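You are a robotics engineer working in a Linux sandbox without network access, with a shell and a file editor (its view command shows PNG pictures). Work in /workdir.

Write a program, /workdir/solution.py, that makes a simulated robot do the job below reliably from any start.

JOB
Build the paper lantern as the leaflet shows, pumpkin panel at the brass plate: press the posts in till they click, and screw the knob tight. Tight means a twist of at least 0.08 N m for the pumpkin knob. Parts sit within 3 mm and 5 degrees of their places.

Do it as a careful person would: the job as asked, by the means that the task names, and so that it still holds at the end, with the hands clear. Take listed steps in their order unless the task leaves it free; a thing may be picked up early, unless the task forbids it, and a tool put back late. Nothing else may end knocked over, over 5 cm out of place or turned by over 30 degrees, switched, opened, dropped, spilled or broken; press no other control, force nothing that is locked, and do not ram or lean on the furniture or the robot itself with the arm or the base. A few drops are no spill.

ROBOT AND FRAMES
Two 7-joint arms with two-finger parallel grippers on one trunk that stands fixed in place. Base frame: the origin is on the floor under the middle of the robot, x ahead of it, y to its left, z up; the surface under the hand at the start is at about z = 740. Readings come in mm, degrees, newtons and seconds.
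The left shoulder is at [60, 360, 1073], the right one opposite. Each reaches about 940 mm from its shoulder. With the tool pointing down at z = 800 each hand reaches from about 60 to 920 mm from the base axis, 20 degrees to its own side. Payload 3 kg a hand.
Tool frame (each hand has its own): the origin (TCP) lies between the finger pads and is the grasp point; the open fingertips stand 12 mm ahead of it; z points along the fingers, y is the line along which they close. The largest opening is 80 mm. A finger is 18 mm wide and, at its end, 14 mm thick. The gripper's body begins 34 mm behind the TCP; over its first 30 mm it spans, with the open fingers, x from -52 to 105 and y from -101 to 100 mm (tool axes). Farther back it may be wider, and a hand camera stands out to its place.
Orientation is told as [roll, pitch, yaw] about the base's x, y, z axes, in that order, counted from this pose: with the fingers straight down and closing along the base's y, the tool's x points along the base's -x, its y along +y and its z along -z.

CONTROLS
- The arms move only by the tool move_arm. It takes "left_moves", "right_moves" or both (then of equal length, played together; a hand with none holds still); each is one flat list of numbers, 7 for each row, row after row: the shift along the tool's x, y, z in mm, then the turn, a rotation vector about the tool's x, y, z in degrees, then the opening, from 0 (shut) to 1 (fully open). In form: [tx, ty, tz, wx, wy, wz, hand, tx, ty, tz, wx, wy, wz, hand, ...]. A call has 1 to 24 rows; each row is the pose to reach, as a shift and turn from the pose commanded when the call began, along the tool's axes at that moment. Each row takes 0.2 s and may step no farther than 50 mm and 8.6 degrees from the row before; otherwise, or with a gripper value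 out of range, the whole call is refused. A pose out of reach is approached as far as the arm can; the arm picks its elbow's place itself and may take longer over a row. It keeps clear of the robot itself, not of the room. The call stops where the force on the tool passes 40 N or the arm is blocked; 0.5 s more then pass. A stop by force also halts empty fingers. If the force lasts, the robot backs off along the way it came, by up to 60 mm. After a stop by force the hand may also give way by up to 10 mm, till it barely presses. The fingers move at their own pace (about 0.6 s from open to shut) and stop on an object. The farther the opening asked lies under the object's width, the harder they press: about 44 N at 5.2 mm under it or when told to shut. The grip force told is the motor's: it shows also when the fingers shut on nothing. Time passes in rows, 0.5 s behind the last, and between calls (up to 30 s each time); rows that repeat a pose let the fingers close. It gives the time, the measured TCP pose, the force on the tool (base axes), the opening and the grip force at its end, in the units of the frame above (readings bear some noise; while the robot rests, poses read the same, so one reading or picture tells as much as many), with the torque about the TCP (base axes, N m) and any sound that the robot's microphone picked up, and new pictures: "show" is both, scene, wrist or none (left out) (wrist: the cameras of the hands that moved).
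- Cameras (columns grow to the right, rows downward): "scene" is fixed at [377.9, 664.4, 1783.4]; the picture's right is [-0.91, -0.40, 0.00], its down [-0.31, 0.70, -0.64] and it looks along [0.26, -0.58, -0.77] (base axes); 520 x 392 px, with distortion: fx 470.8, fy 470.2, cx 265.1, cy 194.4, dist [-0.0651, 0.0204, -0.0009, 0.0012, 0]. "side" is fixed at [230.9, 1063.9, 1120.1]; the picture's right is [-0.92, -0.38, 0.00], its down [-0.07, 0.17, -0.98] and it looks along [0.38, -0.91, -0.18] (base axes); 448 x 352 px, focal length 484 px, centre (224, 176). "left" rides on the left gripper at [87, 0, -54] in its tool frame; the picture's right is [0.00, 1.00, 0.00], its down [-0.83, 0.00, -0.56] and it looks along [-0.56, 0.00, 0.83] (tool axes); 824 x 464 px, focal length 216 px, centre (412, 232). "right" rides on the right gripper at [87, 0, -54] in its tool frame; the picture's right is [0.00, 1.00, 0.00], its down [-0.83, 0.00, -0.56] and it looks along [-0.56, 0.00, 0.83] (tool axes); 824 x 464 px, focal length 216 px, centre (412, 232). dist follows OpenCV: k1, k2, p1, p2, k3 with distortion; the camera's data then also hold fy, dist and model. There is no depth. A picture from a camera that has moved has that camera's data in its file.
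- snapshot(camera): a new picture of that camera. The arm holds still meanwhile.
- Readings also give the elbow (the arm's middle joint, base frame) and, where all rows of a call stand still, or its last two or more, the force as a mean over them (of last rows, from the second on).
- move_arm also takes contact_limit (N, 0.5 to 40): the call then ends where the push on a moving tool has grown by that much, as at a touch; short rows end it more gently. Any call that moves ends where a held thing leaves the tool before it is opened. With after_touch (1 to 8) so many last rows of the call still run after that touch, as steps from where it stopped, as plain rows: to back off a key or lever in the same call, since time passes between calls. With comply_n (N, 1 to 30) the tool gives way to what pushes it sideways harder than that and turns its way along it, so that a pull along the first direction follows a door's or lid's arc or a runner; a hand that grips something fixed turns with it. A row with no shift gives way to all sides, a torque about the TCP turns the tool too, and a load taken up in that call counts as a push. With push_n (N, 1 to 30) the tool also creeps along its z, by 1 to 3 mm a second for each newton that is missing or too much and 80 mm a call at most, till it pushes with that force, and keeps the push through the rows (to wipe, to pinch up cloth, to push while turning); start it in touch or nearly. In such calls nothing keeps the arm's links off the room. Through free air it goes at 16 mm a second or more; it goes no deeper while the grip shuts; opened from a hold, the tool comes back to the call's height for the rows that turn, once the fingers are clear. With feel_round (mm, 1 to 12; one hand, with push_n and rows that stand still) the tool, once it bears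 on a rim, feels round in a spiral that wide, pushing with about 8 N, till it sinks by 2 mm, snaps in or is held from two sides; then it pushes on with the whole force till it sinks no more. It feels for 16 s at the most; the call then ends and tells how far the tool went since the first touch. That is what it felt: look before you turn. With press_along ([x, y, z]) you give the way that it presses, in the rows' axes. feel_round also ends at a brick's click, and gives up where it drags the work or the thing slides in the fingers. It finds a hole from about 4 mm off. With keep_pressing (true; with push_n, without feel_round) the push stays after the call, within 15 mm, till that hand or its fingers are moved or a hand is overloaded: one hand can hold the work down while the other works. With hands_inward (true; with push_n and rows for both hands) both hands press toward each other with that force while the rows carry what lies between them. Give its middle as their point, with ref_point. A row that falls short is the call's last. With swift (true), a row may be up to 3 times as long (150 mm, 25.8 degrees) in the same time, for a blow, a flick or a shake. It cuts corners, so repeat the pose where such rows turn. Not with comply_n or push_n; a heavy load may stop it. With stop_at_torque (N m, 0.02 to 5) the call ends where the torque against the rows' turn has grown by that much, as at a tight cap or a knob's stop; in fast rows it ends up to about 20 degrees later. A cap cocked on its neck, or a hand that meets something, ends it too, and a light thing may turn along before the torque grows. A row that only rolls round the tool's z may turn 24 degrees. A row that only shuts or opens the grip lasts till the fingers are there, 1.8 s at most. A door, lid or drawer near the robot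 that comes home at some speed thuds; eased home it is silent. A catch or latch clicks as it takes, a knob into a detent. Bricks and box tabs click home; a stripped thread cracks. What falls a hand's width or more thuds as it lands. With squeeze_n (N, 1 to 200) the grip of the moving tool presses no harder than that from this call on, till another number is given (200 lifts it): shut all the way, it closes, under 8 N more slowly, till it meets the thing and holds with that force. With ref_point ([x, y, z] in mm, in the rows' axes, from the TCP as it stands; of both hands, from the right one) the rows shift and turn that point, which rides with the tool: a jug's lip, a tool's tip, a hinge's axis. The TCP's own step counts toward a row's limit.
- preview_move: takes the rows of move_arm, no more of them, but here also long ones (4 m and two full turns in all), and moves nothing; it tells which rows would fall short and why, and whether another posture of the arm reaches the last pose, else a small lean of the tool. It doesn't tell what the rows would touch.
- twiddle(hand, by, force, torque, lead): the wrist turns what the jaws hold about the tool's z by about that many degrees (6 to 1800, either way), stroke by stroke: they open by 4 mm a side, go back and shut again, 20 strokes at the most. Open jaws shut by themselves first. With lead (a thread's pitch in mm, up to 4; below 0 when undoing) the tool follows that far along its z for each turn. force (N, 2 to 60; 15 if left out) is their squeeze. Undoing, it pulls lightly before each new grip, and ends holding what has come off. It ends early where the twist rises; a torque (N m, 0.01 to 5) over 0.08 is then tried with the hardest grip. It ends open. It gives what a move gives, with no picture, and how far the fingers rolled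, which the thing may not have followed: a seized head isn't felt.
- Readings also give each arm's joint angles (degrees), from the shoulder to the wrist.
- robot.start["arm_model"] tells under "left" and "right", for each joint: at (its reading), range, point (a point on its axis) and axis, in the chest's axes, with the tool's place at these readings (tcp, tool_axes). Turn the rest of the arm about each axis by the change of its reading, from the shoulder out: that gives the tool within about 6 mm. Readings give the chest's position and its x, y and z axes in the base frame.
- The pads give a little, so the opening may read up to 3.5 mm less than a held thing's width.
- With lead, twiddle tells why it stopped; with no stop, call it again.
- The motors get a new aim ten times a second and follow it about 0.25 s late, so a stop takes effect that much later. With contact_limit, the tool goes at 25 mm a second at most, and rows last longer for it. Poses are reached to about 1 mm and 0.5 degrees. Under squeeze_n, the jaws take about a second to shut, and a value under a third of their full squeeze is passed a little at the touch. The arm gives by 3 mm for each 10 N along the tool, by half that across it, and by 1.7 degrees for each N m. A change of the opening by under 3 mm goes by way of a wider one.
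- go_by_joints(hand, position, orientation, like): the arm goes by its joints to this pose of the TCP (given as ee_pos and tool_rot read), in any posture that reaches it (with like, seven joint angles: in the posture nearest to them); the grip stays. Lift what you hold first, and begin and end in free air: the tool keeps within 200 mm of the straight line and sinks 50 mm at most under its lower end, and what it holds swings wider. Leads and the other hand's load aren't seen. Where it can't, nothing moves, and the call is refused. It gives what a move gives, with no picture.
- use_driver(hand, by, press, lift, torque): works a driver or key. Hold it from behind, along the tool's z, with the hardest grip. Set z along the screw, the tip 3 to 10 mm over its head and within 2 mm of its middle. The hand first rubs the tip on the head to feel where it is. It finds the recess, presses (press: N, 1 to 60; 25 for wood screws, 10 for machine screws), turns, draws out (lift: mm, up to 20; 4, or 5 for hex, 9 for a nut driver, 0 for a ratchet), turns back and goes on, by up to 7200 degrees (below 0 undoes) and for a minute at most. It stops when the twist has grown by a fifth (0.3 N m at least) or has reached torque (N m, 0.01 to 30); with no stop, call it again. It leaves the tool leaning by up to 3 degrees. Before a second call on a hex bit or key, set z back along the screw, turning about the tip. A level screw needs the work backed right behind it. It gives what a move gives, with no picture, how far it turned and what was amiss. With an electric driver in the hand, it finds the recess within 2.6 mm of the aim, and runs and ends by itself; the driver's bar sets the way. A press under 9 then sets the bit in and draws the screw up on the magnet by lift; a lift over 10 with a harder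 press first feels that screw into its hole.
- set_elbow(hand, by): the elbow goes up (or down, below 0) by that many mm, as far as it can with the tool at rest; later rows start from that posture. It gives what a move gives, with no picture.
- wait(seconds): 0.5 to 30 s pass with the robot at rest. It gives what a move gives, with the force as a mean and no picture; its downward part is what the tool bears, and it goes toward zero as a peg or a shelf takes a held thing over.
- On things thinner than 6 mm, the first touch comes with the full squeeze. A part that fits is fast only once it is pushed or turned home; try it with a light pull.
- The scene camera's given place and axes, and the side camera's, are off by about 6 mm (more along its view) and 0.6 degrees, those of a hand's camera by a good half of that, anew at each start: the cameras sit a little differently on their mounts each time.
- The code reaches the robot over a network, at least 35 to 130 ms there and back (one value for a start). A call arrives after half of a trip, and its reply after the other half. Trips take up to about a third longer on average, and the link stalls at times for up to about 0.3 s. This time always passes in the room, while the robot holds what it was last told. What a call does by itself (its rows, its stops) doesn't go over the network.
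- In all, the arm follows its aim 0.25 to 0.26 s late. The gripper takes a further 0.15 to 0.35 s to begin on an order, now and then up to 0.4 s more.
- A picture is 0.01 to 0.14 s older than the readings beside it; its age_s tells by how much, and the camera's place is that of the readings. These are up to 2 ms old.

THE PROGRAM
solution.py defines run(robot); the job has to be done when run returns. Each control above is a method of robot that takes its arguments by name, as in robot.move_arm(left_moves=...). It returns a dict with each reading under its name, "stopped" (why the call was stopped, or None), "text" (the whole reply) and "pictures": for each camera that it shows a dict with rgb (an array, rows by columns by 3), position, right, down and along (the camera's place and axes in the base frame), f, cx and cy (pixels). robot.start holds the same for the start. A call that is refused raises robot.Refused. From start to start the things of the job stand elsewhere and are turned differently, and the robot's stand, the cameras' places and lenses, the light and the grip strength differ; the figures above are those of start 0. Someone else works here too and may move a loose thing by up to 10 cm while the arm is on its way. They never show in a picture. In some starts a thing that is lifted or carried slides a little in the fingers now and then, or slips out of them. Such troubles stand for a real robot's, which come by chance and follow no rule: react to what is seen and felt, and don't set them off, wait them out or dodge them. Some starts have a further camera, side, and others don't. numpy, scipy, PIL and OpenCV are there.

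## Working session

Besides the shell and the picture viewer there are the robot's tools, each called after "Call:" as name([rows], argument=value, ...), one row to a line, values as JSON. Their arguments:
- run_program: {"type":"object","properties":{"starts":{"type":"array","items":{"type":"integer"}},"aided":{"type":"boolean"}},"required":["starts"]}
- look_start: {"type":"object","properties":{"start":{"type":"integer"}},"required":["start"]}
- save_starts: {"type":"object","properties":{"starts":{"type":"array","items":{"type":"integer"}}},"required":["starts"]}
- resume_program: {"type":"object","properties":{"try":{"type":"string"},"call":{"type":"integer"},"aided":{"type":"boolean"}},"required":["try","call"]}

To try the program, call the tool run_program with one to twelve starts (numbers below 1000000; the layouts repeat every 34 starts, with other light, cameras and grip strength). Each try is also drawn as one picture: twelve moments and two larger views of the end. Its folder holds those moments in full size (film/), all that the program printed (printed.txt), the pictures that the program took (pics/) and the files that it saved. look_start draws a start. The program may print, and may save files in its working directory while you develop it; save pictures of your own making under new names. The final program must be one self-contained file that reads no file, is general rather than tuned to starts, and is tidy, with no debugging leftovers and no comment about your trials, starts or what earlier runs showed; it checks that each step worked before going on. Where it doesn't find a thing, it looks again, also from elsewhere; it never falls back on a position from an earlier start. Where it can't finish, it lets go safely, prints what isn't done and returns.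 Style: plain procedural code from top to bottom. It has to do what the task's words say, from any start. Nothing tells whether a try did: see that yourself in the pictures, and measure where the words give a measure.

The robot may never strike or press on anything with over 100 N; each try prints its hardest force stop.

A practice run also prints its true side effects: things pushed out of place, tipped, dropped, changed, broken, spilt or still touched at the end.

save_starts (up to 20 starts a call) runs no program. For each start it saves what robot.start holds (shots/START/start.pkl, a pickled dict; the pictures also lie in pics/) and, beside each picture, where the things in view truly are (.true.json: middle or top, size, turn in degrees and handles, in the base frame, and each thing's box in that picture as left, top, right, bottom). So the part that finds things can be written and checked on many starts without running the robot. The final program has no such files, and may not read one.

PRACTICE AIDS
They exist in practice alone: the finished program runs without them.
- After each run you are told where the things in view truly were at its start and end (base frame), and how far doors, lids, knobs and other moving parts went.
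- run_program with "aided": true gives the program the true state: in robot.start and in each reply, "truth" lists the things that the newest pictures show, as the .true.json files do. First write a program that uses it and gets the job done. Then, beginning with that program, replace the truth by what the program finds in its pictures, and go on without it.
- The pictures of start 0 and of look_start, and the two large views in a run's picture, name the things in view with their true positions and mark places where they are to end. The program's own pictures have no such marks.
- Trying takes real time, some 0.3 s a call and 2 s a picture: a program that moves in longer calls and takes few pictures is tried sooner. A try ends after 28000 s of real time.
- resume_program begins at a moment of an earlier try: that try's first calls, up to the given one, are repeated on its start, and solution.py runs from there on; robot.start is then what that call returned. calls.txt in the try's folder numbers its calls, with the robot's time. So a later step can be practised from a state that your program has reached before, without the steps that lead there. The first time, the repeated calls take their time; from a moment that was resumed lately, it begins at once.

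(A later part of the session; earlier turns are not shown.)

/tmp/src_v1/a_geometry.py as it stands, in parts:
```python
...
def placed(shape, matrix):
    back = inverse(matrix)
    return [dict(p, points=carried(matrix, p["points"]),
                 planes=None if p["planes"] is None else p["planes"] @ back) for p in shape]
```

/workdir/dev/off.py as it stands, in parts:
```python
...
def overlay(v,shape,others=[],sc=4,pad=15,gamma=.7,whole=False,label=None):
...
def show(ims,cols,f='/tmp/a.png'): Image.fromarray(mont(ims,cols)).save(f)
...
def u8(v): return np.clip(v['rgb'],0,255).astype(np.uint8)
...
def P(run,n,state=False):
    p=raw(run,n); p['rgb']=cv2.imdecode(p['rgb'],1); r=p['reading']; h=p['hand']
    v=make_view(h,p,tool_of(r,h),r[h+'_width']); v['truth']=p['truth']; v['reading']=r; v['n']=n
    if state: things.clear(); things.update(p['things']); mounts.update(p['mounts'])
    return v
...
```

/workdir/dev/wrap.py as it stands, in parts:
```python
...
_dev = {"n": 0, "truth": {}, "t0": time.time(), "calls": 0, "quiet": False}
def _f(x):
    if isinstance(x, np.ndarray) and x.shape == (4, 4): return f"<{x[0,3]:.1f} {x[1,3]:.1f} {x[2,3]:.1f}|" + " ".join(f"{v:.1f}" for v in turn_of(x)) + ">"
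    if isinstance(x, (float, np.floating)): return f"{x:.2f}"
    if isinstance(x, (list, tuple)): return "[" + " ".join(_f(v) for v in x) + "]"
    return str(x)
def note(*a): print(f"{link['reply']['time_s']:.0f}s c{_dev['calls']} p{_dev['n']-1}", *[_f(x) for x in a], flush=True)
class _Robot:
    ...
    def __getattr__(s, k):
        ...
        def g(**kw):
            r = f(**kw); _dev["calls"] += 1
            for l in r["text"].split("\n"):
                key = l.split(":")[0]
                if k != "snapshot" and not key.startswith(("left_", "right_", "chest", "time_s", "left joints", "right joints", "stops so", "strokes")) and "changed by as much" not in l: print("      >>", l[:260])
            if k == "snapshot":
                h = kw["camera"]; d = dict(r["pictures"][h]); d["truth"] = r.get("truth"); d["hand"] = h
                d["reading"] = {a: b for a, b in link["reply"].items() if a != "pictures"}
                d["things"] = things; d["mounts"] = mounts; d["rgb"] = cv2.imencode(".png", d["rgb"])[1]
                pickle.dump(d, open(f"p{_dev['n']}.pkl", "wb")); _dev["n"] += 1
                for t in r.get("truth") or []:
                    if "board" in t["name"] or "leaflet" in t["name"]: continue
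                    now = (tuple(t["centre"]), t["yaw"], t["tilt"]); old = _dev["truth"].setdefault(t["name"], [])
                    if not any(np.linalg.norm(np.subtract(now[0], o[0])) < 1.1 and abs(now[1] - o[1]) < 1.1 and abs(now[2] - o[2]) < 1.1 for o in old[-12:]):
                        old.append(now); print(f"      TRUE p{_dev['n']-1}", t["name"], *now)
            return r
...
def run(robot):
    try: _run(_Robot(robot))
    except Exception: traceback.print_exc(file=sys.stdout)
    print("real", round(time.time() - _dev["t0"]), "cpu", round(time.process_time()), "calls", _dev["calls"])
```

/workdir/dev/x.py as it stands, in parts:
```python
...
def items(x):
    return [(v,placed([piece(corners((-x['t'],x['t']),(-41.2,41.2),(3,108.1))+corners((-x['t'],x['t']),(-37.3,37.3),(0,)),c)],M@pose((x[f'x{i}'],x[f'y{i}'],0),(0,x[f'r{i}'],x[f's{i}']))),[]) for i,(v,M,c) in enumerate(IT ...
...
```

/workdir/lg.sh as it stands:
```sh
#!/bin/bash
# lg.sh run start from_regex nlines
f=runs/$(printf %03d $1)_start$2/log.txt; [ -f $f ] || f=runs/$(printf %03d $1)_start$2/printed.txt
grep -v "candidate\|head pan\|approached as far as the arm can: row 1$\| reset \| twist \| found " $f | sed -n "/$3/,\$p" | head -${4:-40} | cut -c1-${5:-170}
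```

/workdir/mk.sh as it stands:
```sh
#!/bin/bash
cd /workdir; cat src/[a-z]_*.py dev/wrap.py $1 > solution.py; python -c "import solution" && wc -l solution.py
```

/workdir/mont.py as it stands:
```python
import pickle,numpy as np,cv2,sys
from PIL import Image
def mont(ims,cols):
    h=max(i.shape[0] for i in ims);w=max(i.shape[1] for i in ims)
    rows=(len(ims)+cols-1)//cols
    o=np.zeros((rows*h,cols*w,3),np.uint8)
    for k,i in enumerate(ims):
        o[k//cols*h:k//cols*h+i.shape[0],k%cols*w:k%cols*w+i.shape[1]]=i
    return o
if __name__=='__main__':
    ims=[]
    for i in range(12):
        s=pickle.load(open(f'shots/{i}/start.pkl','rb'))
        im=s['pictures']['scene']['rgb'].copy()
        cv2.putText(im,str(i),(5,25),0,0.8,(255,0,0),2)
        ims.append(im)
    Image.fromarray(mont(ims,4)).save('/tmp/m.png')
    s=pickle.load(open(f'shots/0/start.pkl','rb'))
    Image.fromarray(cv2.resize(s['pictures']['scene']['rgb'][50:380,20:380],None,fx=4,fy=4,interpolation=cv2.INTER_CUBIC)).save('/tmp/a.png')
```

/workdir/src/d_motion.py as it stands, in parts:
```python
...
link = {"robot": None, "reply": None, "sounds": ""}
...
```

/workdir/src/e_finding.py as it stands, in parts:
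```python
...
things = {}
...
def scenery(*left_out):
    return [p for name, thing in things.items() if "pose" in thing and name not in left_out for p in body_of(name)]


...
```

```bash
cd /workdir; cat src/g_job.py; cat dev/off.py; ls runs dev
```

```text
# ---------------------------------------------------------------- handling

def approach(name, plan):
    """Brings the open hand round the thing, measuring it on the way. False if it has moved."""
    thing, hand = things[name], plan["hand"]
    grip = plan["grip"] @ pose((0, plan["aside"], 0))
    planned = thing["pose"]
    top = max(p["points"][:, 2].max() for p in thing["shape"]) - thing["height"]
    openings[hand] = plan["opening"]
    for rise in (max(top + 35, MAT_Z + 160 - (planned @ grip)[2, 3]), top + 22, 0):
        target = shifted(thing["pose"] @ grip, z=rise)
        if rise > top + 22:
            arrived = travel(hand, drawn_in(hand, target))
        else:
            arrived = move(hand, target, step=5, contact_limit=4)
        if not measure(name, look(hand)):
            find(name)
            return False
        moved = apart(thing["pose"], planned) > 8 or np.linalg.norm(turn_of(inverse(planned) @ thing["pose"])) > 10
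        if moved or not arrived:
            return False
    return apart(thing["pose"] @ grip, tool_pose(hand)) < 2.5


def close_on(name, plan):
    """Shuts the hand and notes how the thing lies in it. False if the width is not the thing's."""
    thing, hand = things[name], plan["hand"]
    slack = inverse(tool_pose(hand)) @ thing["pose"] @ plan["grip"]
    width = set_opening(hand, 0, squeeze_n=thing["squeeze"])
    note("closed", name, width, slack)
    if not abs(width - thing["width"]) < 2:
        set_opening(hand, plan["opening"])
        return False
    thing.update(hand=hand, held=pose(slack[:3, 3] * (1, 0, 1), (0, turn_of(slack)[1], 0)) @ inverse(plan["grip"]))
    return True


def holds(name, hand):
    return abs(reading(hand, "width") - things[name]["width"]) < 2


def let_go(name, hand):
    thing = things[name]
    thing.update(hand=None, pose=tool_pose(hand) @ thing["held"])
    set_opening(hand, thing["opening"])
    move(hand, drawn_in(hand, shifted(aims[hand], z=45)), step=10)


def pick(name, goal, tilts=None):
    """Takes the thing with a grip that suits the goal. Returns the plan, or None if there is no such grip."""
    for _ in range(6):
        plan = plan_grip(name, goal, tilts)
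        if plan is None:
            return None
        if approach(name, plan) and close_on(name, plan):
            return plan
        move(plan["hand"], drawn_in(plan["hand"], shifted(aims[plan["hand"]], z=45)), step=10)
    raise Stuck(f"the {name} can't be gripped")


def carry(name, hand, where):
    """Takes the held thing to this pose. False if it is lost on the way."""
    thing = things[name]
    travel(hand, drawn_in(hand, where @ inverse(thing["held"])))
    return holds(name, hand)


def lift(name, hand):
    move(hand, drawn_in(hand, shifted(aims[hand], z=26)), step=6)
    return holds(name, hand)


def measure_held(name, view):
    """Measures how the thing lies in the hand, where it may have slid down or swung."""
    thing, tool = things[name], view["tool"]
    shape, others = placed(thing["shape"], thing["held"]), scenery(name)
    where, share = refine([view], shape, others, tool, (0.5, 0.3, 0.5, 0.1, 0.3, 0.2), (3, 2, 1.5))
    note("held", name, inverse(tool) @ where, share)
    if share < 0.88:
        starts = [shifted(tool, z=-drop) @ pose(turn=(0, swing, 0)) for drop in range(35) for swing in thing["swings"]]
        starts.sort(key=lambda start: -edge_share(view, placed(shape, start), others))
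        slid, better = max((refine([view], shape, others, start, (1, 0.3, 3, 0.1, 0.15 * len(thing["swings"]), 0.2))
                            for start in starts[:10]), key=lambda fit: fit[1])
        note("   loose", inverse(tool) @ slid, better, "SLID" * int(better > share + 0.12))
        if better > share + 0.12:
            where = slid
    thing["held"] = inverse(tool) @ where @ thing["held"]
    thing["pose"] = tool @ thing["held"]


def lost(name, hand):
    things[name]["hand"] = None
    note("LOST", name)
    look(hand)
    set_opening(hand, things[name]["opening"])
    find(name)


def park(name, spot):
    """Moves a loose thing to a free place on the mat."""
    for goal in parking_spots(name, spot):
        plan = pick(name, goal, (0, 4, -4, 8, -8, 12, -12, 20, -20, 30, -30))
        if plan is not None:
            hand, goal = plan["hand"], goal @ upright(0, 0, 0, plan["turn"])
            if lift(name, hand) and carry(name, hand, shifted(goal, z=12)):
                move(hand, shifted(goal, z=-10) @ inverse(things[name]["held"]), step=1.5, contact_limit=3)
                let_go(name, hand)
                if measure(name, look(hand)):
                    return
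                return find(name)
            return lost(name, hand)
    raise Stuck(f"the {name} is out of the hands' reach")


# ---------------------------------------------------------------- the leaflet's steps

def set_foot():
    """Slides the foot, by its ring, to a spot where both hands can work on it."""
    foot = things["foot"]
    spot = choose_spot()
    note("spot", spot)
    for _ in range(4):
        for name in LOOSE:
            if in_the_way(name, things[name]["pose"], spot):
                park(name, spot)
        if apart(foot["pose"], spot) < 4 and abs(yaw_of(inverse(spot) @ foot["pose"])) < 5:
            return
        start = foot["pose"]
        plan = pick("foot", spot)
        if plan is None:
            break
        hand = plan["hand"]
        if apart(foot["pose"], start) < 8:
            move(hand, spot @ inverse(foot["held"]), step=6, turn=4, contact_limit=12)
        let_go("foot", hand)
        foot["pose"] = upright(*foot["pose"][:2, 3], MAT_Z, yaw_of(foot["pose"]))
        if not measure("foot", look(hand)):
            find("foot")
    raise Stuck("the foot can't be brought within reach")


def seat_of(name, turn=0):
    return things["foot"]["pose"] @ things[name]["seat"] @ upright(0, 0, 0, turn)


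def above_seat(name, hand):
    return (tool_pose(hand) @ things[name]["held"])[2, 3] - seat_of(name)[2, 3]


def line_up(name, plan):
    """Brings the held part right over its seat, measuring both. False if the part is lost."""
    thing, hand = things[name], plan["hand"]
    gaps = [125, 30] if name == "tea light" else [42, 10]
    for _ in range(6):
        aimed = seat_of(name, plan["turn"]) @ inverse(thing["held"])
        if not carry(name, hand, shifted(seat_of(name, plan["turn"]), z=thing["depth"] + gaps[0])):
            return False
        view = look(hand)
        measure_held(name, view)
        if not measure("foot", view):
            find("foot")
        elif apart(aimed, seat_of(name, plan["turn"]) @ inverse(thing["held"])) < 5:
            gaps.pop(0)
            if not gaps:
                return True
    raise Stuck(f"the {name} can't be lined up with its seat")


def lower_in(name, plan):
    """Lowers the held part into its seat, until it bears. Returns how far it stays above the seat."""
    thing, hand = things[name], plan["hand"]
    tool = seat_of(name, plan["turn"]) @ inverse(thing["held"])
    move(hand, shifted(tool, z=thing["depth"] + 5))
    stages = [(thing["depth"] - 12, 1.5), (6, 5.0)] if thing["depth"] > 20 else []
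    for height, step in stages + [(-7, 1.0)]:
        if not move(hand, shifted(tool, z=height), step=step, contact_limit=thing["push"]):
            break
    note("lowered", name, above_seat(name, hand), inverse(tool) @ tool_pose(hand), reading(hand, "ft_force"), reading(hand, "ft_torque"), link["sounds"])
    return above_seat(name, hand)


def screw_tight(hand):
    """Runs the knob down its stud, then presses the lantern on the mat and twists the knob home."""
    command("move_arm", **{hand + "_moves": [v for i in (1, 2, 3, 4, 5, 6) for v in (0, 0, 0, 0, 0, 7.0 * i, 0)]}, push_n=3)
    note("started", above_seat("knob", hand))
    for _ in range(4):
        reply = command("twiddle", hand=hand, by=1080, force=20, torque=0.07, lead=1.0)
        note("twiddled", above_seat("knob", hand), reply["stopped"], reply["fingers rolled"])
        if reply["stopped"]:
            break
    take_aim(hand)
    openings[hand] = things["knob"]["opening"]
    move(hand, shifted(aims[hand], z=35), step=10)
    things["knob"]["hand"] = None
    things["knob"]["pose"] = seat_of("knob")
    measure("foot", look(hand))
    x, y, z = seat_of("knob")[:3, 3]
    tool = pointing_down(x, y, z + things["knob"]["height"] + 0.5, wrist_middle(hand, aims[hand]) + 40)
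    move(hand, shifted(tool, z=35))
    move(hand, tool, step=3, contact_limit=4)
    set_opening(hand, 0, squeeze_n=40)
    move(hand, shifted(tool, z=-4), step=1)
    note("pressed", reading(hand, "ft_force"), reading(hand, "width"))
    twist = 0.0
    for _ in range(35):
        play(hand, [aims[hand] @ pose(turn=(0, 0, 3))] * 8)
        twist = reading(hand, "ft_torque")[2]
        note("twist", twist, reading(hand, "ft_force"), reading(hand, "width"), tool_pose(hand))
        if twist > 0.2:
            break
    move(hand, shifted(aims[hand], z=4), step=1)
    set_opening(hand, things["knob"]["opening"])
    move(hand, shifted(aims[hand], z=45), step=10)
    return twist


def sits(name, hand):
    """Looks whether the part sits in its seat."""
    thing = things[name]
    x, y, z, _, _, yaw = stance(hand, aims[hand])
    travel(hand, drawn_in(hand, pointing_down(*things["foot"]["pose"][:2, 3], max(z, MAT_Z + 185), yaw)))
    view = look(hand)
    thing["pose"] = seat_of(name)
    measure("foot", view)
    where, share = refine([view], thing["shape"], scenery(name), seat_of(name), (2, 2, 2, 0.5, 0.5, 1), (5, 3, 2, 1.5))
    note("sits", name, inverse(seat_of(name)) @ where, share, match(view, placed(thing["shape"], seat_of(name)), scenery(name)))
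    return True


def fit(name):
    """Fetches the part and fits it to the lantern."""
    thing = things[name]
    for _ in range(4):
        plan = pick(name, seat_of(name))
        if plan is None and name in LOOSE:
            park(name, things["foot"]["pose"])
            continue
        if plan is None:
            break
        hand, link["sounds"] = plan["hand"], ""
        if not lift(name, hand):
            lost(name, hand)
            continue
        for _ in range(4):
            if not line_up(name, plan) or lower_in(name, plan) < (12 if name == "knob" else 2.5):
                break
            measure_held(name, look(hand))
            if above_seat(name, hand) < (12 if name == "knob" else 2.5):
                break
            move(hand, shifted(aims[hand], z=thing["depth"] + 10 - above_seat(name, hand)), step=5)
        else:
            raise Stuck(f"the {name} doesn't go in")
        if not holds(name, hand):
            lost(name, hand)
            continue
        if name == "knob":
            screw_tight(hand)
        else:
            let_go(name, hand)
        if sits(name, hand):
            things["foot"]["shape"] = things["foot"]["shape"] + placed(things.pop(name)["shape"], thing["seat"])
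            return
    raise Stuck(f"the {name} can't be fitted")


def run(robot):
    link.update(robot=robot, reply=robot.start)
    things.clear()
    for hand in SHOULDERS:
        take_aim(hand)
        openings[hand] = 80
    try:
        survey()
        set_foot()
        for name in list(kit())[1:]:
            fit(name)
        print("The lantern is built.")
    except Stuck as reason:
        print("Stopped:", reason)
    for hand in SHOULDERS:
        rest(hand)
import os;os.environ['OMP_NUM_THREADS']=os.environ['OPENBLAS_NUM_THREADS']='1'
import sys,pickle,numpy as np,cv2
sys.path[:0]=['/workdir','/workdir/dev']
from mont import mont
from PIL import Image
np.set_printoptions(precision=2,suppress=True,linewidth=200)
for f in ('a_geometry','b_kit','c_vision','d_motion','e_finding','f_planning','g_job'): exec(open(f'/workdir/src/{f}.py').read())
DOWN=np.diag([-1.,1,-1,1])
def tool_of(r,h):
    M=np.eye(4); M[:3,:3]=Rotation.from_euler('xyz',r[h+'_tool_rot'],degrees=True).as_matrix(); M=M@DOWN; M[:3,3]=r[h+'_ee_pos']; return M
def L(n,h):
    p=pickle.load(open(f'/workdir/runs/{n}.pkl','rb')); r=p['reading']
    v=make_view(h,p,tool_of(r,h),r[h+'_width']); v['truth']=p['truth']; return v
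def fmt(M): return f"{M[:3,3].round(2)} rot {turn_of(M).round(2)}"
def overlay(v,shape,others=[],sc=4,pad=15,gamma=.7,whole=False,label=None):
    o=outlines(v,shape,others)
    uv=np.vstack([project(v,x[1]) for x in o]) if o else np.array([[0,0],[820,460.]])
    x0,y0=np.maximum(uv.min(0)-pad,0).astype(int);x1,y1=(uv.max(0)+pad).astype(int)
    if whole: x0,y0,x1,y1=0,0,824,464
    if sc>10: sc=min(8,sc/max(x1-x0,y1-y0))
    im=cv2.resize((255*(np.clip(v['rgb'][y0:y1,x0:x1],0,255)/255.)**gamma).astype(np.uint8),None,fx=sc,fy=sc,interpolation=cv2.INTER_CUBIC)
    for p,P,n,*_ in o:
        px=project(v,P); off,c=edges_near(v,p['colour'],px,n,1.5)
        for (u,w),a,b in zip(px,off,c): cv2.circle(im,(int((u-x0+.5)*sc),int((w-y0+.5)*sc)),1,(0,255,255) if abs(a)<.6 and b>8 else (255,0,0),-1)
    if label: cv2.putText(im,str(label),(5,20),0,0.6,(255,0,255),2)
    return im
def show(ims,cols,f='/tmp/a.png'): Image.fromarray(mont(ims,cols)).save(f)
def fitdims(items,x0,free,reaches=(3,2,1.5,1.5),cal=None):
    """items(x)-> list of (view,shape_world,others); finite-difference on the outline points"""
    from scipy.optimize import least_squares
    x=dict(x0)
    for reach in reaches:
        marks=[]
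        for k,(v,shape,others) in enumerate(items(x)):
            for p,P,n,*_ in outlines(v,shape,others):
                px=project(v,P); off,c=edges_near(v,p['colour'],px,n,reach); ok=c>12
                idx=[i for i,q in enumerate(shape) if q is p][0]
                # express P as blend of two vertices
                V=p['points']; order=cv2.convexHull(project(v,V).astype(np.float32),returnPoints=False)[:,0]
                A=V[order];B=np.roll(A,-1,0); d=B-A
                t=np.clip(((P[:,None]-A)*d).sum(2)/((d*d).sum(1)+1e-9),0,1); e=np.linalg.norm(A+t[...,None]*d-P[:,None],axis=2); j=e.argmin(1)
                marks.append((k,idx,order[j][ok],np.roll(order,-1)[j][ok],t[np.arange(len(j)),j][ok][:,None],n[ok],(px+n*off[:,None])[ok]))
        def res(val):
            y=dict(x);y.update(zip(free,val)); it=items(y); o=[]
            for k,idx,a,b,t,n,q in marks:
                V=it[k][1][idx]['points']; o.append(((project(it[k][0],V[a]*(1-t)+V[b]*t)-q)*n).sum(1))
            o.append([(y[k]-x0[k])*0.03 for k in free])
            return np.concatenate(o)
        r=least_squares(res,[x[k] for k in free],loss='cauchy',f_scale=reach*.25,diff_step=None,x_scale=1,max_nfev=8); x.update(zip(free,r.x))
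    items(x)
    print('n',len(r.fun),'med',np.median(abs(r.fun)).round(3),'inl',(abs(r.fun)<.6).mean().round(2),{k:round(float(x[k]),2) for k in free})
    return x
import json
def SV(i,h):
    s=pickle.load(open(f'/workdir/shots/{i}/start.pkl','rb'))
    v=make_view(h,s['pictures'][h],tool_of(s,h),80)
    v['truth']=json.load(open(f'/workdir/shots/{i}/pics/000_{h}.true.json'))['things']
    return v
def u8(v): return np.clip(v['rgb'],0,255).astype(np.uint8)
def maskpic(v):
    o=np.full(v['rgb'].shape,128,np.uint8)
    for k,c in (('mat',(100,170,140)),('dark',(0,0,0)),('white',(255,255,255)),('brass',(255,255,0)),('orange',(255,128,0)),('red',(255,0,0)),('green',(0,255,0)),('purple',(160,0,255))): o[v['masks'][k]]=c
    return o
import glob
def _f(x):
    if isinstance(x, np.ndarray) and x.shape == (4, 4): return f"<{x[0,3]:.1f} {x[1,3]:.1f} {x[2,3]:.1f}|" + " ".join(f"{v:.1f}" for v in turn_of(x)) + ">"
    if isinstance(x, (float, np.floating)): return f"{x:.2f}"
    if isinstance(x, (list, tuple)): return "[" + " ".join(_f(v) for v in x) + "]"
    return str(x)
def note(*a): print(*[_f(x) for x in a])
def raw(run,n):
    d=f'/workdir/runs/{run[0]:03d}_start{run[1]}' if isinstance(run,tuple) else glob.glob(f'/workdir/runs/{run:03d}_*')[0]
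    return pickle.load(open(d+f'/p{n}.pkl','rb'))
def P(run,n,state=False):
    p=raw(run,n); p['rgb']=cv2.imdecode(p['rgb'],1); r=p['reading']; h=p['hand']
    v=make_view(h,p,tool_of(r,h),r[h+'_width']); v['truth']=p['truth']; v['reading']=r; v['n']=n
    if state: things.clear(); things.update(p['things']); mounts.update(p['mounts'])
    return v
def pics(run,ns,cols=2,crop=None,sc=1,gamma=.8):
    ims=[]
    for n in ns:
        im=(255*(u8(P(run,n))/255.)**gamma).astype(np.uint8)
        if crop: im=im[crop[1]:crop[3],crop[0]:crop[2]]
        im=cv2.resize(im,None,fx=sc,fy=sc,interpolation=cv2.INTER_CUBIC); cv2.putText(im,str(n),(5,20),0,0.7,(255,0,0),2); ims.append(im)
    show(ims,cols)
ff=_f
dev:
cal0.pkl
e1.py
e2.py
e3.py
e4.py
e5.py
e6.py
e7.py
e8.py
e9.py
fit0.py
lib0.py
lib1.py
m1.py
m2.py
m3.py
off.py
t1.py
t2.py
t3.py
t4.py
t5.py
v.py
wrap.py
x.py
z.py

runs:
003_start0
004_start0
005_start0
006_start0
007_start0
008_start0
009_start0
010_start0
011_start0
012_start0
013_start1
014_start1
014_start3
014_start8
015_start0
015_start1
015_start2
015_start4
015_start5
015_start6
015_start7
015_start8
```

```bash
cd /workdir; python - <<'E'
import re
s=open('dev/wrap.py').read()
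s=s.replace('''def note(*a): print(f"{link['reply']['time_s']:.0f}s c{_dev['calls']} p{_dev['n']-1}", *[_f(x) for x in a], flush=True)''',
'''def _log(*a):
    with open("log.txt", "a") as f: print(*a, file=f)
def note(*a):
    line = " ".join([f"{link['reply']['time_s']:.0f}s c{_dev['calls']} p{_dev['n']-1}"] + [_f(x) for x in a]); _log(line)
    if str(a[0]).isupper(): _dev.setdefault("events", []).append(" ".join(line.split()[1:6]))''')
s=s.replace('print("      >>", l[:260])','_log("      >>", l[:260])').replace('print(f"      TRUE','_log(f"      TRUE')
s=s.replace('''    print("real",''','''    print("; ".join(_dev.get("events", []))[:600])
    print("real",''')
open('dev/wrap.py','w').write(s)
E
cat dev/wrap.py | tail -12; ls runs/015_start4 | grep -v '^p[0-9]'; ls runs/015_start4/*.png; grep -c . runs/015_start4/printed.txt; du -sh runs; df -h /workdir | tail -1
```

```text
                    if "board" in t["name"] or "leaflet" in t["name"]: continue
                    now = (tuple(t["centre"]), t["yaw"], t["tilt"]); old = _dev["truth"].setdefault(t["name"], [])
                    if not any(np.linalg.norm(np.subtract(now[0], o[0])) < 1.1 and abs(now[1] - o[1]) < 1.1 and abs(now[2] - o[2]) < 1.1 for o in old[-12:]):
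                        old.append(now); _log(f"      TRUE p{_dev['n']-1}", t["name"], *now)
            return r
        return g
_run = run
def run(robot):
    try: _run(_Robot(robot))
    except Exception: traceback.print_exc(file=sys.stdout)
    print("; ".join(_dev.get("events", []))[:600])
    print("real", round(time.time() - _dev["t0"]), "cpu", round(time.process_time()), "calls", _dev["calls"])
calls.txt
film
film.png
pics
printed.txt
solution.py
runs/015_start4/film.png
323
1.4G	runs
/dev/vda        252G  3.0G   79G   4% /
```

```bash
cd /workdir; grep -h " held \| loose " runs/015_start{0,5}/printed.txt | cut -c1-120 | head -90
```

```text
150s c81 p22 held post 1 <-0.1 -0.1 -0.2|0.1 -0.0 -0.1> 0.76
150s c81 p22    loose <-0.1 -0.1 -0.2|0.1 -0.0 -0.1> 0.76 
153s c83 p23 held post 1 <-0.0 0.1 0.0|0.1 -0.0 -0.0> 0.89
180s c103 p28 held post 2 <-0.2 0.2 -0.4|-0.1 -0.1 0.0> 0.85
180s c103 p28    loose <-0.2 0.2 -0.4|-0.1 -0.0 0.0> 0.89 
183s c105 p29 held post 2 <0.1 -0.0 0.0|-0.0 -0.0 0.0> 0.93
213s c125 p34 held post 3 <0.1 -0.1 -0.0|0.0 0.0 -0.0> 0.45
213s c125 p34    loose <0.2 0.0 -1.2|0.0 -0.0 -0.0> 0.80 SLID
216s c127 p35 held post 3 <0.0 0.2 -0.1|0.0 0.0 -0.0> 0.90
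245s c147 p40 held post 4 <-0.1 0.1 -0.8|-0.0 0.0 0.0> 0.97
247s c149 p41 held post 4 <-0.0 0.0 -0.3|-0.0 -0.0 -0.0> 0.74
247s c149 p41    loose <0.1 -0.0 0.0|-0.0 -0.0 -0.0> 0.78 
289s c172 p46 held tea light <-0.4 0.0 -0.4|-0.0 -0.0 0.0> 0.60
289s c172 p46    loose <-0.0 0.1 -1.1|-0.0 0.3 -0.0> 0.59 
295s c174 p47 held tea light <-0.0 0.1 -0.1|-0.0 0.0 0.0> 0.66
295s c174 p47    loose <-0.1 0.0 -0.1|0.0 3.7 -0.0> 0.69 
326s c192 p52 held acorn panel <0.1 0.2 0.0|-0.1 0.0 -0.1> 0.82
326s c192 p52    loose <0.0 0.2 -0.2|-0.1 0.5 -0.1> 0.83 
331s c194 p53 held acorn panel <0.0 0.0 -0.1|-0.0 0.0 -0.0> 0.83
331s c194 p53    loose <0.0 0.0 -0.4|-0.0 0.3 -0.0> 0.84 
380s c218 p58 held leaf panel <0.1 0.1 0.3|-0.0 0.1 0.0> 0.68
380s c218 p58    loose <0.0 0.1 12.5|-0.0 10.2 0.0> 0.89 SLID
387s c221 p59 held leaf panel <0.0 -0.0 -0.0|-0.0 0.0 0.0> 0.37
387s c221 p59    loose <1.3 -0.0 7.1|0.0 5.8 -0.0> 0.84 SLID
397s c225 p60 held leaf panel <0.0 0.0 -0.0|0.0 0.0 -0.0> 0.68
397s c225 p60    loose <1.4 -0.0 4.3|0.0 4.2 -0.0> 0.76 
404s c228 p61 held leaf panel <-0.0 -0.1 -0.0|0.0 0.0 -0.0> 0.30
404s c228 p61    loose <-0.0 -0.0 0.1|-0.0 12.2 -0.0> 0.73 SLID
412s c231 p62 held leaf panel <-0.0 -0.0 -0.0|0.0 -0.0 -0.0> 0.21
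412s c231 p62    loose <0.8 -0.1 1.7|0.0 8.0 -0.0> 0.66 SLID
423s c235 p63 held leaf panel <-0.0 -0.0 0.0|0.0 -0.0 -0.0> 0.70
423s c235 p63    loose <-0.3 0.1 1.2|-0.0 -6.5 0.0> 0.79 
431s c238 p64 held leaf panel <-0.0 -0.1 -0.0|0.0 -0.0 -0.0> 0.14
431s c238 p64    loose <10.8 -0.2 14.0|-0.0 11.9 -0.1> 0.33 SLID
441s c242 p65 held leaf panel <0.0 -0.0 0.0|0.0 -0.0 -0.0> 0.34
441s c242 p65    loose <0.6 -0.0 -0.4|0.0 -0.3 -0.0> 0.34 
453s c246 p66 held leaf panel <0.0 0.0 0.0|0.0 0.0 0.0> 0.38
453s c246 p66    loose <7.4 -0.0 6.4|-0.0 6.0 -0.0> 0.39 
461s c249 p67 held leaf panel <0.0 -0.0 0.0|0.0 -0.0 -0.0> 0.32
461s c249 p67    loose <0.6 -0.0 -0.5|0.0 -0.5 -0.0> 0.31 
468s c251 p68 held leaf panel <0.0 0.0 0.0|0.0 0.0 -0.0> 0.25
468s c251 p68    loose <6.0 -0.0 5.3|0.0 3.9 -0.0> 0.21 
479s c255 p69 held leaf panel <0.0 0.0 0.0|0.0 0.0 0.0> 0.31
479s c255 p69    loose <3.6 0.0 2.6|-0.0 1.9 -0.0> 0.32 
233s c111 p30 held post 1 <-0.1 -0.2 -0.3|0.0 -0.0 -0.0> 0.90
234s c113 p31 held post 1 <0.0 0.0 -0.0|0.0 0.0 -0.0> 0.99
264s c133 p36 held post 2 <-0.0 -0.2 -0.0|0.1 -0.0 -0.0> 0.92
265s c135 p37 held post 2 <0.1 0.0 -0.0|0.1 0.0 -0.0> 0.98
296s c155 p42 held post 3 <-0.1 -0.2 -0.5|0.0 0.0 -0.0> 0.96
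298s c157 p43 held post 3 <-0.0 -0.0 -0.2|0.0 0.0 -0.0> 0.86
298s c157 p43    loose <0.1 -0.0 -0.1|0.0 0.0 -0.0> 0.91 
332s c177 p48 held post 4 <-0.0 -0.1 -0.1|0.0 -0.0 -0.0> 0.82
332s c177 p48    loose <0.1 -0.1 -0.2|0.0 -0.0 -0.0> 0.83 
335s c179 p49 held post 4 <-0.1 0.0 -0.3|0.0 -0.0 -0.0> 0.64
335s c179 p49    loose <0.0 -0.0 -0.0|0.0 -0.0 -0.0> 0.86 SLID
384s c202 p54 held tea light <-0.6 -0.1 -0.7|0.0 -0.0 0.0> 0.75
384s c202 p54    loose <-0.4 -0.0 -0.9|-0.0 -1.3 0.0> 0.81 
390s c204 p55 held tea light <0.0 -0.0 -0.0|0.0 0.0 0.0> 0.59
390s c204 p55    loose <0.4 -0.0 -0.4|0.0 -1.9 -0.0> 0.89 SLID
428s c224 p60 held acorn panel <-0.0 -0.1 -0.1|-0.0 -0.0 0.2> 0.95
430s c226 p61 held acorn panel <0.0 -0.0 0.4|-0.0 0.0 0.1> 0.94
478s c252 p66 held leaf panel <0.1 -0.0 0.0|-0.0 0.0 0.1> 0.54
478s c252 p66    loose <0.1 0.1 20.9|-0.0 -3.9 0.0> 0.87 SLID
484s c254 p67 held leaf panel <-0.1 0.0 -0.0|-0.0 -0.0 -0.0> 0.87
484s c254 p67    loose <-0.1 0.0 1.6|-0.0 -0.3 0.0> 0.86 
494s c258 p68 held leaf panel <0.0 0.0 -0.0|-0.0 0.0 0.0> 0.71
494s c258 p68    loose <0.0 0.1 -0.1|-0.0 4.1 0.0> 0.73 
502s c262 p69 held leaf panel <0.1 -0.1 0.0|-0.0 0.0 -0.0> 0.88
504s c264 p70 held leaf panel <-0.0 0.0 -0.0|-0.0 -0.0 0.0> 0.87
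504s c264 p70    loose <0.0 0.0 -0.2|-0.0 -0.1 0.0> 0.87 
516s c268 p71 held leaf panel <0.0 0.1 -0.0|-0.0 0.0 0.0> 0.76
516s c268 p71    loose <0.1 0.1 -0.4|-0.0 2.6 0.0> 0.80 
524s c272 p72 held leaf panel <0.0 -0.0 0.0|-0.0 0.0 0.0> 0.82
524s c272 p72    loose <-0.0 -0.0 1.0|-0.0 -0.1 0.0> 0.85 
530s c274 p73 held leaf panel <-0.1 0.0 -0.0|-0.0 -0.1 0.0> 0.80
530s c274 p73    loose <-0.1 0.0 0.9|-0.0 -0.3 0.0> 0.81 
542s c278 p74 held leaf panel <0.0 -0.0 -0.0|0.0 0.0 -0.0> 0.78
542s c278 p74    loose <0.1 -0.1 -0.1|0.0 2.5 -0.0> 0.82 
550s c282 p75 held leaf panel <0.1 -0.1 0.0|-0.0 0.0 -0.0> 0.83
550s c282 p75    loose <-0.0 -0.1 0.9|0.0 -0.1 -0.0> 0.85 
556s c284 p76 held leaf panel <-0.0 0.0 -0.0|-0.0 -0.0 0.0> 0.86
556s c284 p76    loose <0.1 0.0 -0.3|-0.0 -0.0 0.0> 0.87 
566s c288 p77 held leaf panel <0.0 0.1 -0.0|-0.0 0.0 0.0> 0.79
566s c288 p77    loose <0.1 0.1 0.8|-0.0 -1.5 0.0> 0.82 
```

```bash
cd /workdir/dev; cat > t6.py <<'E'
from off import *
ims=[]
for run,n in (((15,0),52),((15,0),58),((15,5),60),((15,5),66)):
    v=P(run,n,state=True)
    name=[k for k,t in things.items() if t.get('hand')][0]
    t=things[name]
    ims.append(overlay(v,placed(t['shape'],v['tool']@t['held']),scenery(name),sc=1,whole=True,label=f'{run} {n} {name}'))
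show(ims,2)
E
python t6.py
```

```text
(no output)
```

View /tmp/a.png

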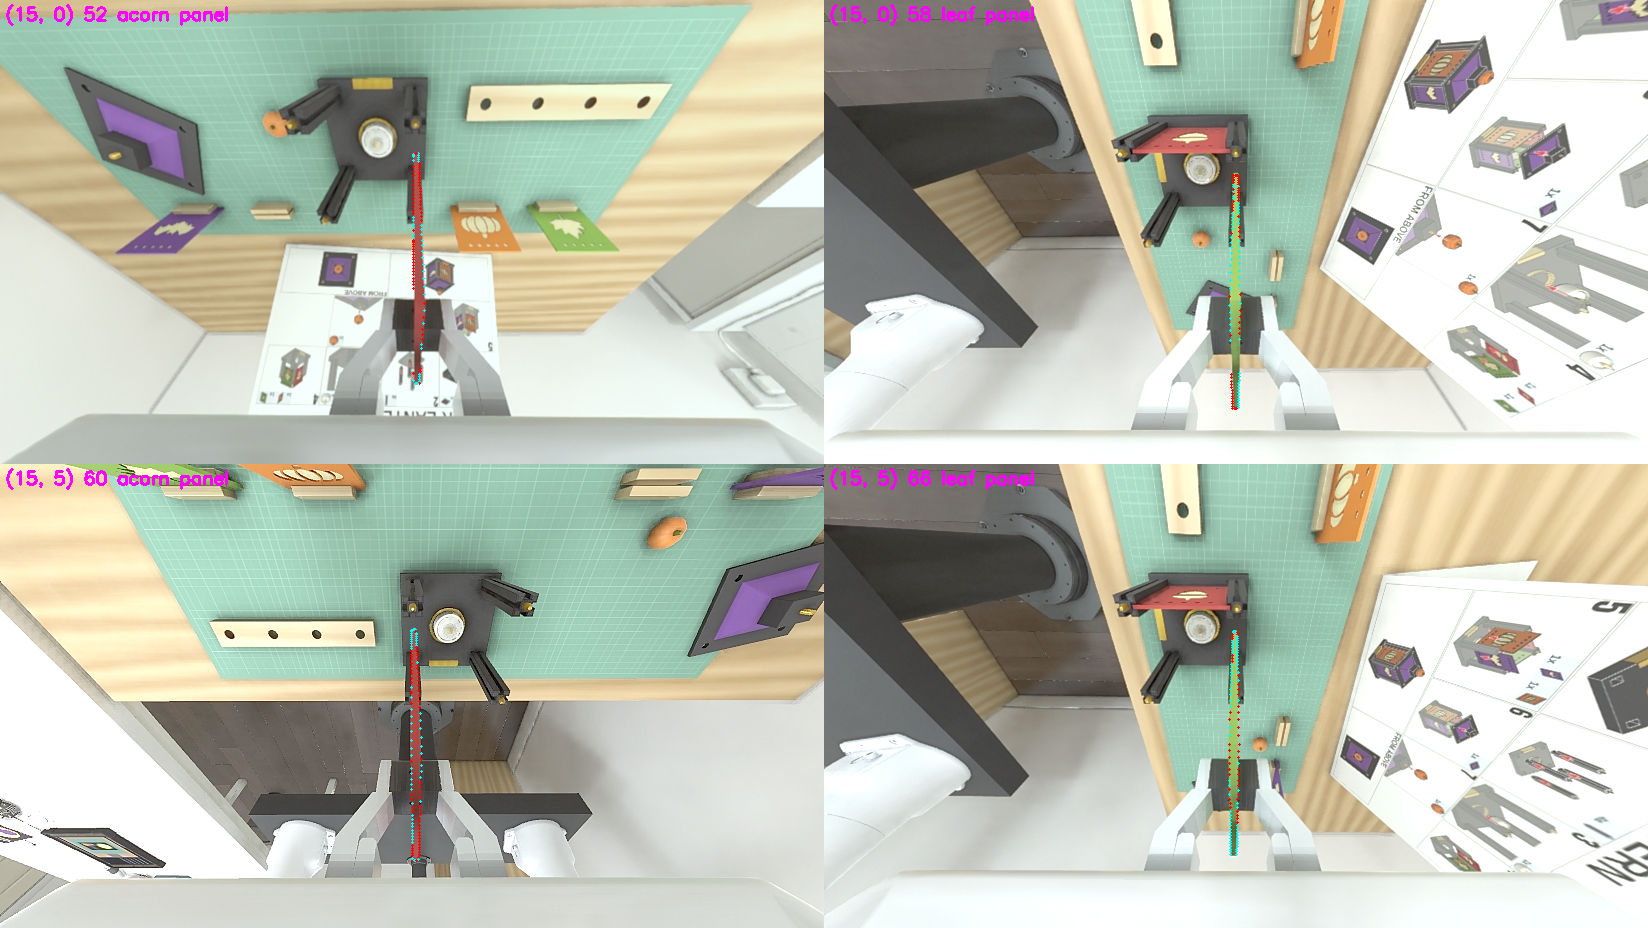

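```bash
cd /workdir; for s in 6 7 8; do echo "== $s"; ./lg.sh 15 $s "closed knob" 26 150; done; ./lg.sh 15 4 "closed knob" 14 150
```

```text
== 6
640s c370 p96 closed knob 27.40 <0.6 -0.0 0.9|-0.3 0.1 0.1>
      TRUE p97 pumpkin knob (680.0, -60.0, 980.0) 128.0 0
645s c374 p97 held knob <0.0 -0.0 0.0|0.0 0.0 -0.0> 0.68
645s c374 p97    loose <-0.3 -0.0 0.3|0.0 4.0 -0.0> 0.80 
645s c374 p97 measure foot <679.5 -59.8 746.0|0.0 0.0 -0.5> 0.93 0.69
      TRUE p98 pumpkin knob (681.0, -60.0, 948.0) 128.0 0
650s c376 p98 held knob <-0.0 0.0 -0.1|-0.0 -0.0 0.0> 0.69
650s c376 p98    loose <-0.3 0.0 0.0|-0.0 10.1 -0.0> 0.87 SLID
650s c376 p98 measure foot <679.4 -59.8 746.0|0.0 0.0 -0.5> 0.92 0.73
658s c378 p98 lowered knob 9.23 <-2.2 0.2 -9.0|-0.2 0.2 0.1> [0.2 0.9 0.9] [-0.02  0.   -0.01] 
660s c379 p98 started 9.17
      >> heard: thud
      >> fingers rolled: 60.0
      >> stopped: the grip shut on nothing
682s c380 p98 twiddled 5.67 the grip shut on nothing 60.00
      TRUE p99 lantern roof (681.0, -59.0, 897.0) 179.0 0
      TRUE p99 pumpkin knob (647.0, -189.0, 757.0) -41.0 134
683s c382 p99 measure foot <680.5 -58.8 746.0|0.0 0.0 -0.7> 0.94 0.64
693s c386 p99 pressed [-2.8 -1.7  6.7] 3.9
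      TRUE p100 acorn lantern panel (681.0, -12.0, 816.0) 179.0 0
774s c426 p100 measure foot <680.0 -59.4 746.0|0.0 0.0 -2.3> 0.84 0.65
774s c426 p100 sits knob <0.0 0.0 0.0|0.0 0.0 -0.0> 0.00 [0.]
The lantern is built.
real 1593 cpu 223 calls 429
== 7
532s c319 p84 closed knob 27.10 <0.4 0.6 0.7|0.0 0.1 0.1>
      TRUE p85 pumpkin knob (720.0, 2.0, 980.0) 104.0 0
538s c323 p85 held knob <0.1 0.0 0.1|-0.0 0.0 0.0> 0.34
538s c323 p85    loose <0.1 0.0 0.2|-0.0 6.1 -0.0> 0.48 SLID
538s c323 p85 measure foot <717.1 2.3 746.0|0.0 0.0 0.1> 0.88 0.69
      TRUE p86 pumpkin knob (719.0, 2.0, 947.0) 105.0 6
544s c326 p86 held knob <-0.0 0.0 -0.0|0.0 0.0 0.0> 0.43
544s c326 p86    loose <-0.0 -0.0 -0.3|0.0 3.9 0.0> 0.48 
544s c326 p86 measure foot <717.0 2.1 746.0|0.0 0.0 0.1> 0.84 0.72
552s c328 p86 lowered knob 8.80 <-1.0 0.2 -8.7|0.2 -0.2 0.2> [ 0.1 -0.6  0.4] [-0.01  0.01  0.01] 
554s c329 p86 started 8.67
      >> fingers rolled: 30.0
      >> stopped: the grip shut on nothing
574s c330 p86 twiddled 6.31 the grip shut on nothing 30.00
      TRUE p87 pumpkin knob (769.0, -170.0, 760.0) -28.0 0
575s c332 p87 measure foot <717.2 2.4 746.0|0.0 0.0 -0.2> 0.77 0.63
584s c336 p87 pressed [-1.8 -0.9  6.7] 4.3
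      TRUE p88 battery tea light (718.0, 3.0, 780.0) -46.0 0
      TRUE p88 pumpkin lantern panel (672.0, 2.0, 816.0) -90.0 0
      TRUE p88 bat lantern panel (718.0, -45.0, 816.0) -1.0 0
      TRUE p88 leaf lantern panel (766.0, 2.0, 816.0) 89.0 0
      TRUE p88 acorn lantern panel (720.0, 49.0, 816.0) 179.0 0
      TRUE p88 corner post (672.0, 50.0, 816.0) -90.0 0
      TRUE p88 corner post (672.0, -44.0, 816.0) -91.0 0
      TRUE p88 corner post (766.0, 49.0, 816.0) -90.0 0
      TRUE p88 corner post (765.0, -45.0, 816.0) -91.0 0
== 8
657s c380 p102 closed knob 27.40 <-0.3 -0.2 0.6|0.0 0.2 0.0>
      TRUE p103 pumpkin knob (724.0, 21.0, 980.0) 77.0 0
662s c384 p103 held knob <-0.2 -0.0 -0.3|0.0 -0.0 0.0> 0.67
662s c384 p103    loose <-0.3 -0.0 -0.4|0.0 3.9 0.0> 0.72 
662s c384 p103 measure foot <723.3 17.6 746.0|0.0 0.0 0.2> 0.85 0.81
      TRUE p104 pumpkin knob (724.0, 19.0, 949.0) 77.0 0
667s c386 p104 held knob <-0.1 0.0 -0.1|-0.0 -0.0 0.0> 0.75
667s c386 p104    loose <-0.3 0.0 -0.2|0.0 6.0 -0.0> 0.89 SLID
667s c386 p104 measure foot <723.4 17.5 746.0|0.0 0.0 0.3> 0.86 0.79
674s c388 p104 lowered knob 8.80 <-1.0 -0.6 -8.8|-0.1 0.3 -0.0> [-0.1 -0.2  0.3] [ 0.   -0.03 -0.04] 
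676s c389 p104 started 8.73
      >> heard: thud
      >> fingers rolled: 30.0
      >> stopped: the grip shut on nothing
695s c390 p104 twiddled 5.84 the grip shut on nothing 30.00
      TRUE p105 lantern roof (725.0, 19.0, 897.0) -90.0 0
      TRUE p105 pumpkin knob (738.0, -125.0, 757.0) -64.0 134
697s c392 p105 measure foot <725.5 18.9 746.0|0.0 0.0 0.1> 0.88 0.74
706s c396 p105 pressed [-1.  -2.   7.4] 4.2
      TRUE p106 pumpkin lantern panel (679.0, 19.0, 816.0) -90.0 0
      TRUE p106 acorn lantern panel (725.0, 67.0, 816.0) -179.0 0
      TRUE p106 corner post (772.0, -27.0, 816.0) -90.0 0
      TRUE p106 lantern foot (725.0, 20.0, 757.0) -90.0 0
788s c436 p106 measure foot <724.9 19.1 746.0|0.0 0.0 -0.5> 0.91 0.77
788s c436 p106 sits knob <0.5 -0.1 0.5|0.0 0.0 -0.0> 0.11 [0.]
The lantern is built.
598s c356 p95 closed knob 27.50 <0.3 -0.1 -0.3|0.1 0.1 0.1>
      TRUE p96 pumpkin knob (721.0, 7.0, 979.0) 71.0 0
603s c360 p96 held knob <-0.1 0.0 -0.1|-0.0 -0.0 -0.0> 0.68
603s c360 p96    loose <-0.3 0.0 0.3|-0.0 2.0 -0.0> 0.71 
603s c360 p96 measure foot <718.7 7.3 746.0|0.0 0.0 0.4> 0.94 0.69
      TRUE p97 pumpkin knob (719.0, 7.0, 946.0) 71.0 0
608s c362 p97 held knob <0.1 -0.0 0.1|-0.0 -0.0 -0.0> 0.66
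608s c362 p97    loose <-0.2 0.0 0.4|-0.0 12.0 -0.0> 0.72 
608s c362 p97 measure foot <718.5 6.8 746.0|0.0 0.0 0.5> 0.63 0.75
616s c364 p97 lowered knob 8.46 <-0.4 0.2 -8.5|-0.1 -0.0 -0.1> [-0.5  0.   0.3] [ 0.01  0.04 -0.02] 
618s c365 p97 started 6.27
      >> fingers rolled: 930.0
679s c366 p97 twiddled 4.07 None 930.00
      >> fingers rolled: 730.0
```

```bash
cd /workdir; for s in 2 4 5 6 8; do echo "== $s"; grep "candidate foot\|calibrate\| mat " runs/015_start$s/printed.txt | head -12 | cut -c1-170;  grep -m1 "TRUE.*\(foot\|base\)" runs/015_start$s/printed.txt; done
```

```text
== 2
6s c5 p0 mat [712.26 -12.51] [792.53 295.73] 89.49
17s c14 p3 candidate foot <745.8 -12.2 746.0|0.0 0.0 -0.6> 0.75 [0.61 0.63]
17s c14 p3 candidate foot <745.8 -12.2 746.0|0.0 0.0 -0.6> 0.75 [0.61 0.63]
17s c14 p3 candidate foot <648.4 -300.5 746.0|0.0 0.0 -0.6> 0.35 [0.33 0.42]
17s c14 p3 candidate foot <928.2 96.8 746.0|0.0 0.0 -12.3> 0.24 [0.00 0.27]
64s c42 p11 candidate foot <745.3 -10.1 746.0|0.0 0.0 -0.6> 0.34 [0.61 0.70]
64s c42 p11 candidate foot <745.4 -12.1 746.0|0.0 0.0 -0.5> 0.32 [0.68 0.86]
64s c42 p11 candidate foot <648.7 -299.8 746.0|0.0 0.0 -0.5> 0.29 [0.46 0.47]
64s c42 p11 candidate foot <935.0 99.1 746.0|0.0 0.0 -13.7> 0.14 [0.43 0.49]
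64s c42 p11 candidate foot <742.4 -1.5 746.0|0.0 0.0 0.2> 0.39 [0.73 0.93]
64s c42 p11 candidate foot <778.6 -28.6 746.0|0.0 0.0 30.9> 0.15 [0.13 0.27]
64s c42 p11 candidate foot <618.7 -311.5 746.0|0.0 0.0 -31.0> 0.15 [0.19 0.38]
      TRUE p0 lantern foot (740.0, -5.0, 757.0) -90.0 0
== 4
4s c5 p0 mat [707.50 -7.00] [798.00 297.00] 90.00
15s c14 p3 candidate foot <739.7 -4.7 746.0|0.0 0.0 0.3> 0.92 [0.61 0.68]
58s c42 p11 candidate foot <742.0 -3.3 746.0|0.0 0.0 0.1> 0.63 [0.72 0.73]
58s c42 p11 candidate foot <872.9 54.5 746.0|0.0 0.0 -17.3> 0.17 [0.06 0.13]
58s c42 p11 candidate foot <742.0 -3.3 746.0|0.0 0.0 0.1> 0.63 [0.72 0.75]
58s c42 p11 candidate foot <863.4 -155.8 746.0|0.0 0.0 -13.2> 0.20 [0.05 0.56]
104s c56 p15 calibrate right <740.0 -4.9 746.0|0.0 0.0 0.0> 0.93 [0.96 0.87 0.90 0.88 0.92 0.97 1.00] <3.2 1.1 2.3|0.1 -0.2 0.1>
138s c81 p22 calibrate left <740.0 -5.0 746.0|0.0 0.0 0.0> 0.97 [0.95 0.97 1.00 0.95 0.97 0.99 1.00] <-2.7 -2.7 2.8|0.1 -0.2 -0.0>
138s c81 p22 mat [710.50 -5.50] [795.00 297.00] 90.00
      TRUE p0 lantern foot (740.0, -5.0, 757.0) -90.0 0
== 5
7s c6 p0 mat [757.69 -53.33] [294.88 790.94] 0.45
18s c15 p3 candidate foot <787.4 -53.6 746.0|0.0 0.0 0.3> 0.95 [0.57 0.67]
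18s c15 p3 candidate foot <787.4 -53.5 746.0|0.0 0.0 0.3> 0.94 [0.57 0.67]
65s c43 p11 candidate foot <787.8 -54.7 746.0|0.0 0.0 0.2> 0.78 [0.91 0.93]
65s c43 p11 candidate foot <787.7 -54.7 746.0|0.0 0.0 0.2> 0.79 [0.91 0.93]
65s c43 p11 candidate foot <901.0 42.5 746.0|0.0 0.0 -15.8> 0.21 [0.15 0.58]
65s c43 p11 candidate foot <618.5 332.4 746.0|0.0 0.0 14.7> 0.13 [0.07 0.46]
114s c57 p15 calibrate right <790.0 -55.4 746.0|0.0 0.0 -0.1> 0.93 [0.96 0.89 0.92 0.90 0.91 0.98 0.99] <-0.9 -1.0 -1.7|-0.1 -0.2 0.4>
150s c82 p22 calibrate left <789.9 -55.3 746.0|0.0 0.0 -0.0> 0.97 [0.95 1.00 1.00 0.93 0.95 0.98 0.97] <0.3 -0.6 -4.0|-0.2 0.2 -0.3>
150s c82 p22 mat [758.50 122.00] [1152.00 297.00] 90.00
      TRUE p0 lantern foot (790.0, -55.0, 757.0) -90.0 0
== 6
7s c5 p0 mat [704.50 -101.50] [291.00 783.00] -0.00
17s c14 p3 candidate foot <737.3 -104.4 746.0|0.0 0.0 0.0> 0.89 [0.53 0.57]
17s c14 p3 candidate foot <737.3 -104.3 746.0|0.0 0.0 0.0> 0.89 [0.53 0.60]
66s c43 p11 candidate foot <737.7 -108.7 746.0|0.0 0.0 0.1> 0.54 [0.81 0.82]
66s c43 p11 candidate foot <737.7 -106.1 746.0|0.0 0.0 -0.1> 0.54 [0.84 0.92]
66s c43 p11 candidate foot <850.7 -66.3 746.0|0.0 0.0 11.8> 0.14 [0.13 0.47]
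66s c43 p11 candidate foot <579.4 326.4 746.0|0.0 0.0 0.5> 0.08 [0.17 0.68]
114s c59 p15 calibrate right <739.7 -104.9 746.0|0.0 0.0 0.0> 0.92 [0.96 0.88 0.92 0.83 0.94 1.00 0.99] <-2.5 3.1 -2.1|0.1 -0.0 -0.1>
146s c82 p22 calibrate left <739.9 -105.0 746.0|0.0 0.0 0.0> 0.95 [0.96 0.97 1.00 0.87 0.90 0.96 0.99] <1.4 -4.0 2.8|-0.1 0.1 -0.1>
146s c82 p22 mat [709.00 -104.50] [795.00 294.00] 90.00
      TRUE p0 lantern foot (740.0, -105.0, 757.0) -90.0 0
== 8
5s c5 p0 mat [758.50 -5.50] [783.00 291.00] 90.00
15s c14 p3 candidate foot <789.7 -4.8 746.0|0.0 0.0 0.4> 0.69 [0.42 0.80]
59s c42 p11 candidate foot <789.4 -7.9 746.0|0.0 0.0 0.2> 0.48 [0.82 0.88]
59s c42 p11 candidate foot <904.6 64.8 746.0|0.0 0.0 -0.5> 0.19 [0.14 0.54]
59s c42 p11 candidate foot <609.2 415.0 746.0|0.0 0.0 13.9> 0.11 [0.00 0.04]
59s c42 p11 candidate foot <790.9 -7.3 746.0|0.0 0.0 -0.5> 0.47 [0.79 0.85]
107s c56 p15 calibrate right <789.9 -5.4 746.0|0.0 0.0 0.0> 0.91 [0.96 0.88 0.92 0.81 0.90 0.96 0.99] <0.5 -1.3 -7.0|0.1 -0.3 0.4>
142s c80 p22 calibrate left <790.0 -5.3 746.0|0.0 0.0 -0.0> 0.98 [0.98 0.99 1.00 0.90 0.99 0.97 1.00] <-0.5 0.1 3.3|0.0 0.2 0.0>
142s c80 p22 mat [758.50 -5.50] [795.00 297.00] 90.00
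      TRUE p0 lantern foot (790.0, -5.0, 757.0) -90.0 0
```

```bash
cd /workdir/dev; cat > t6.py <<'E'
from off import *
ims=[]
for run,n in (((15,7),85),((15,7),86),((15,6),98),((15,8),104),((15,4),97),((15,4),95)):
    v=P(run,n,state=True)
    im=(255*(u8(v)/255.)**.8).astype(np.uint8)[150:400,290:540]
    ims.append(cv2.resize(im,None,fx=2.2,fy=2.2,interpolation=cv2.INTER_CUBIC))
show(ims,3)
E
python t6.py
```

```text
(no output)
```

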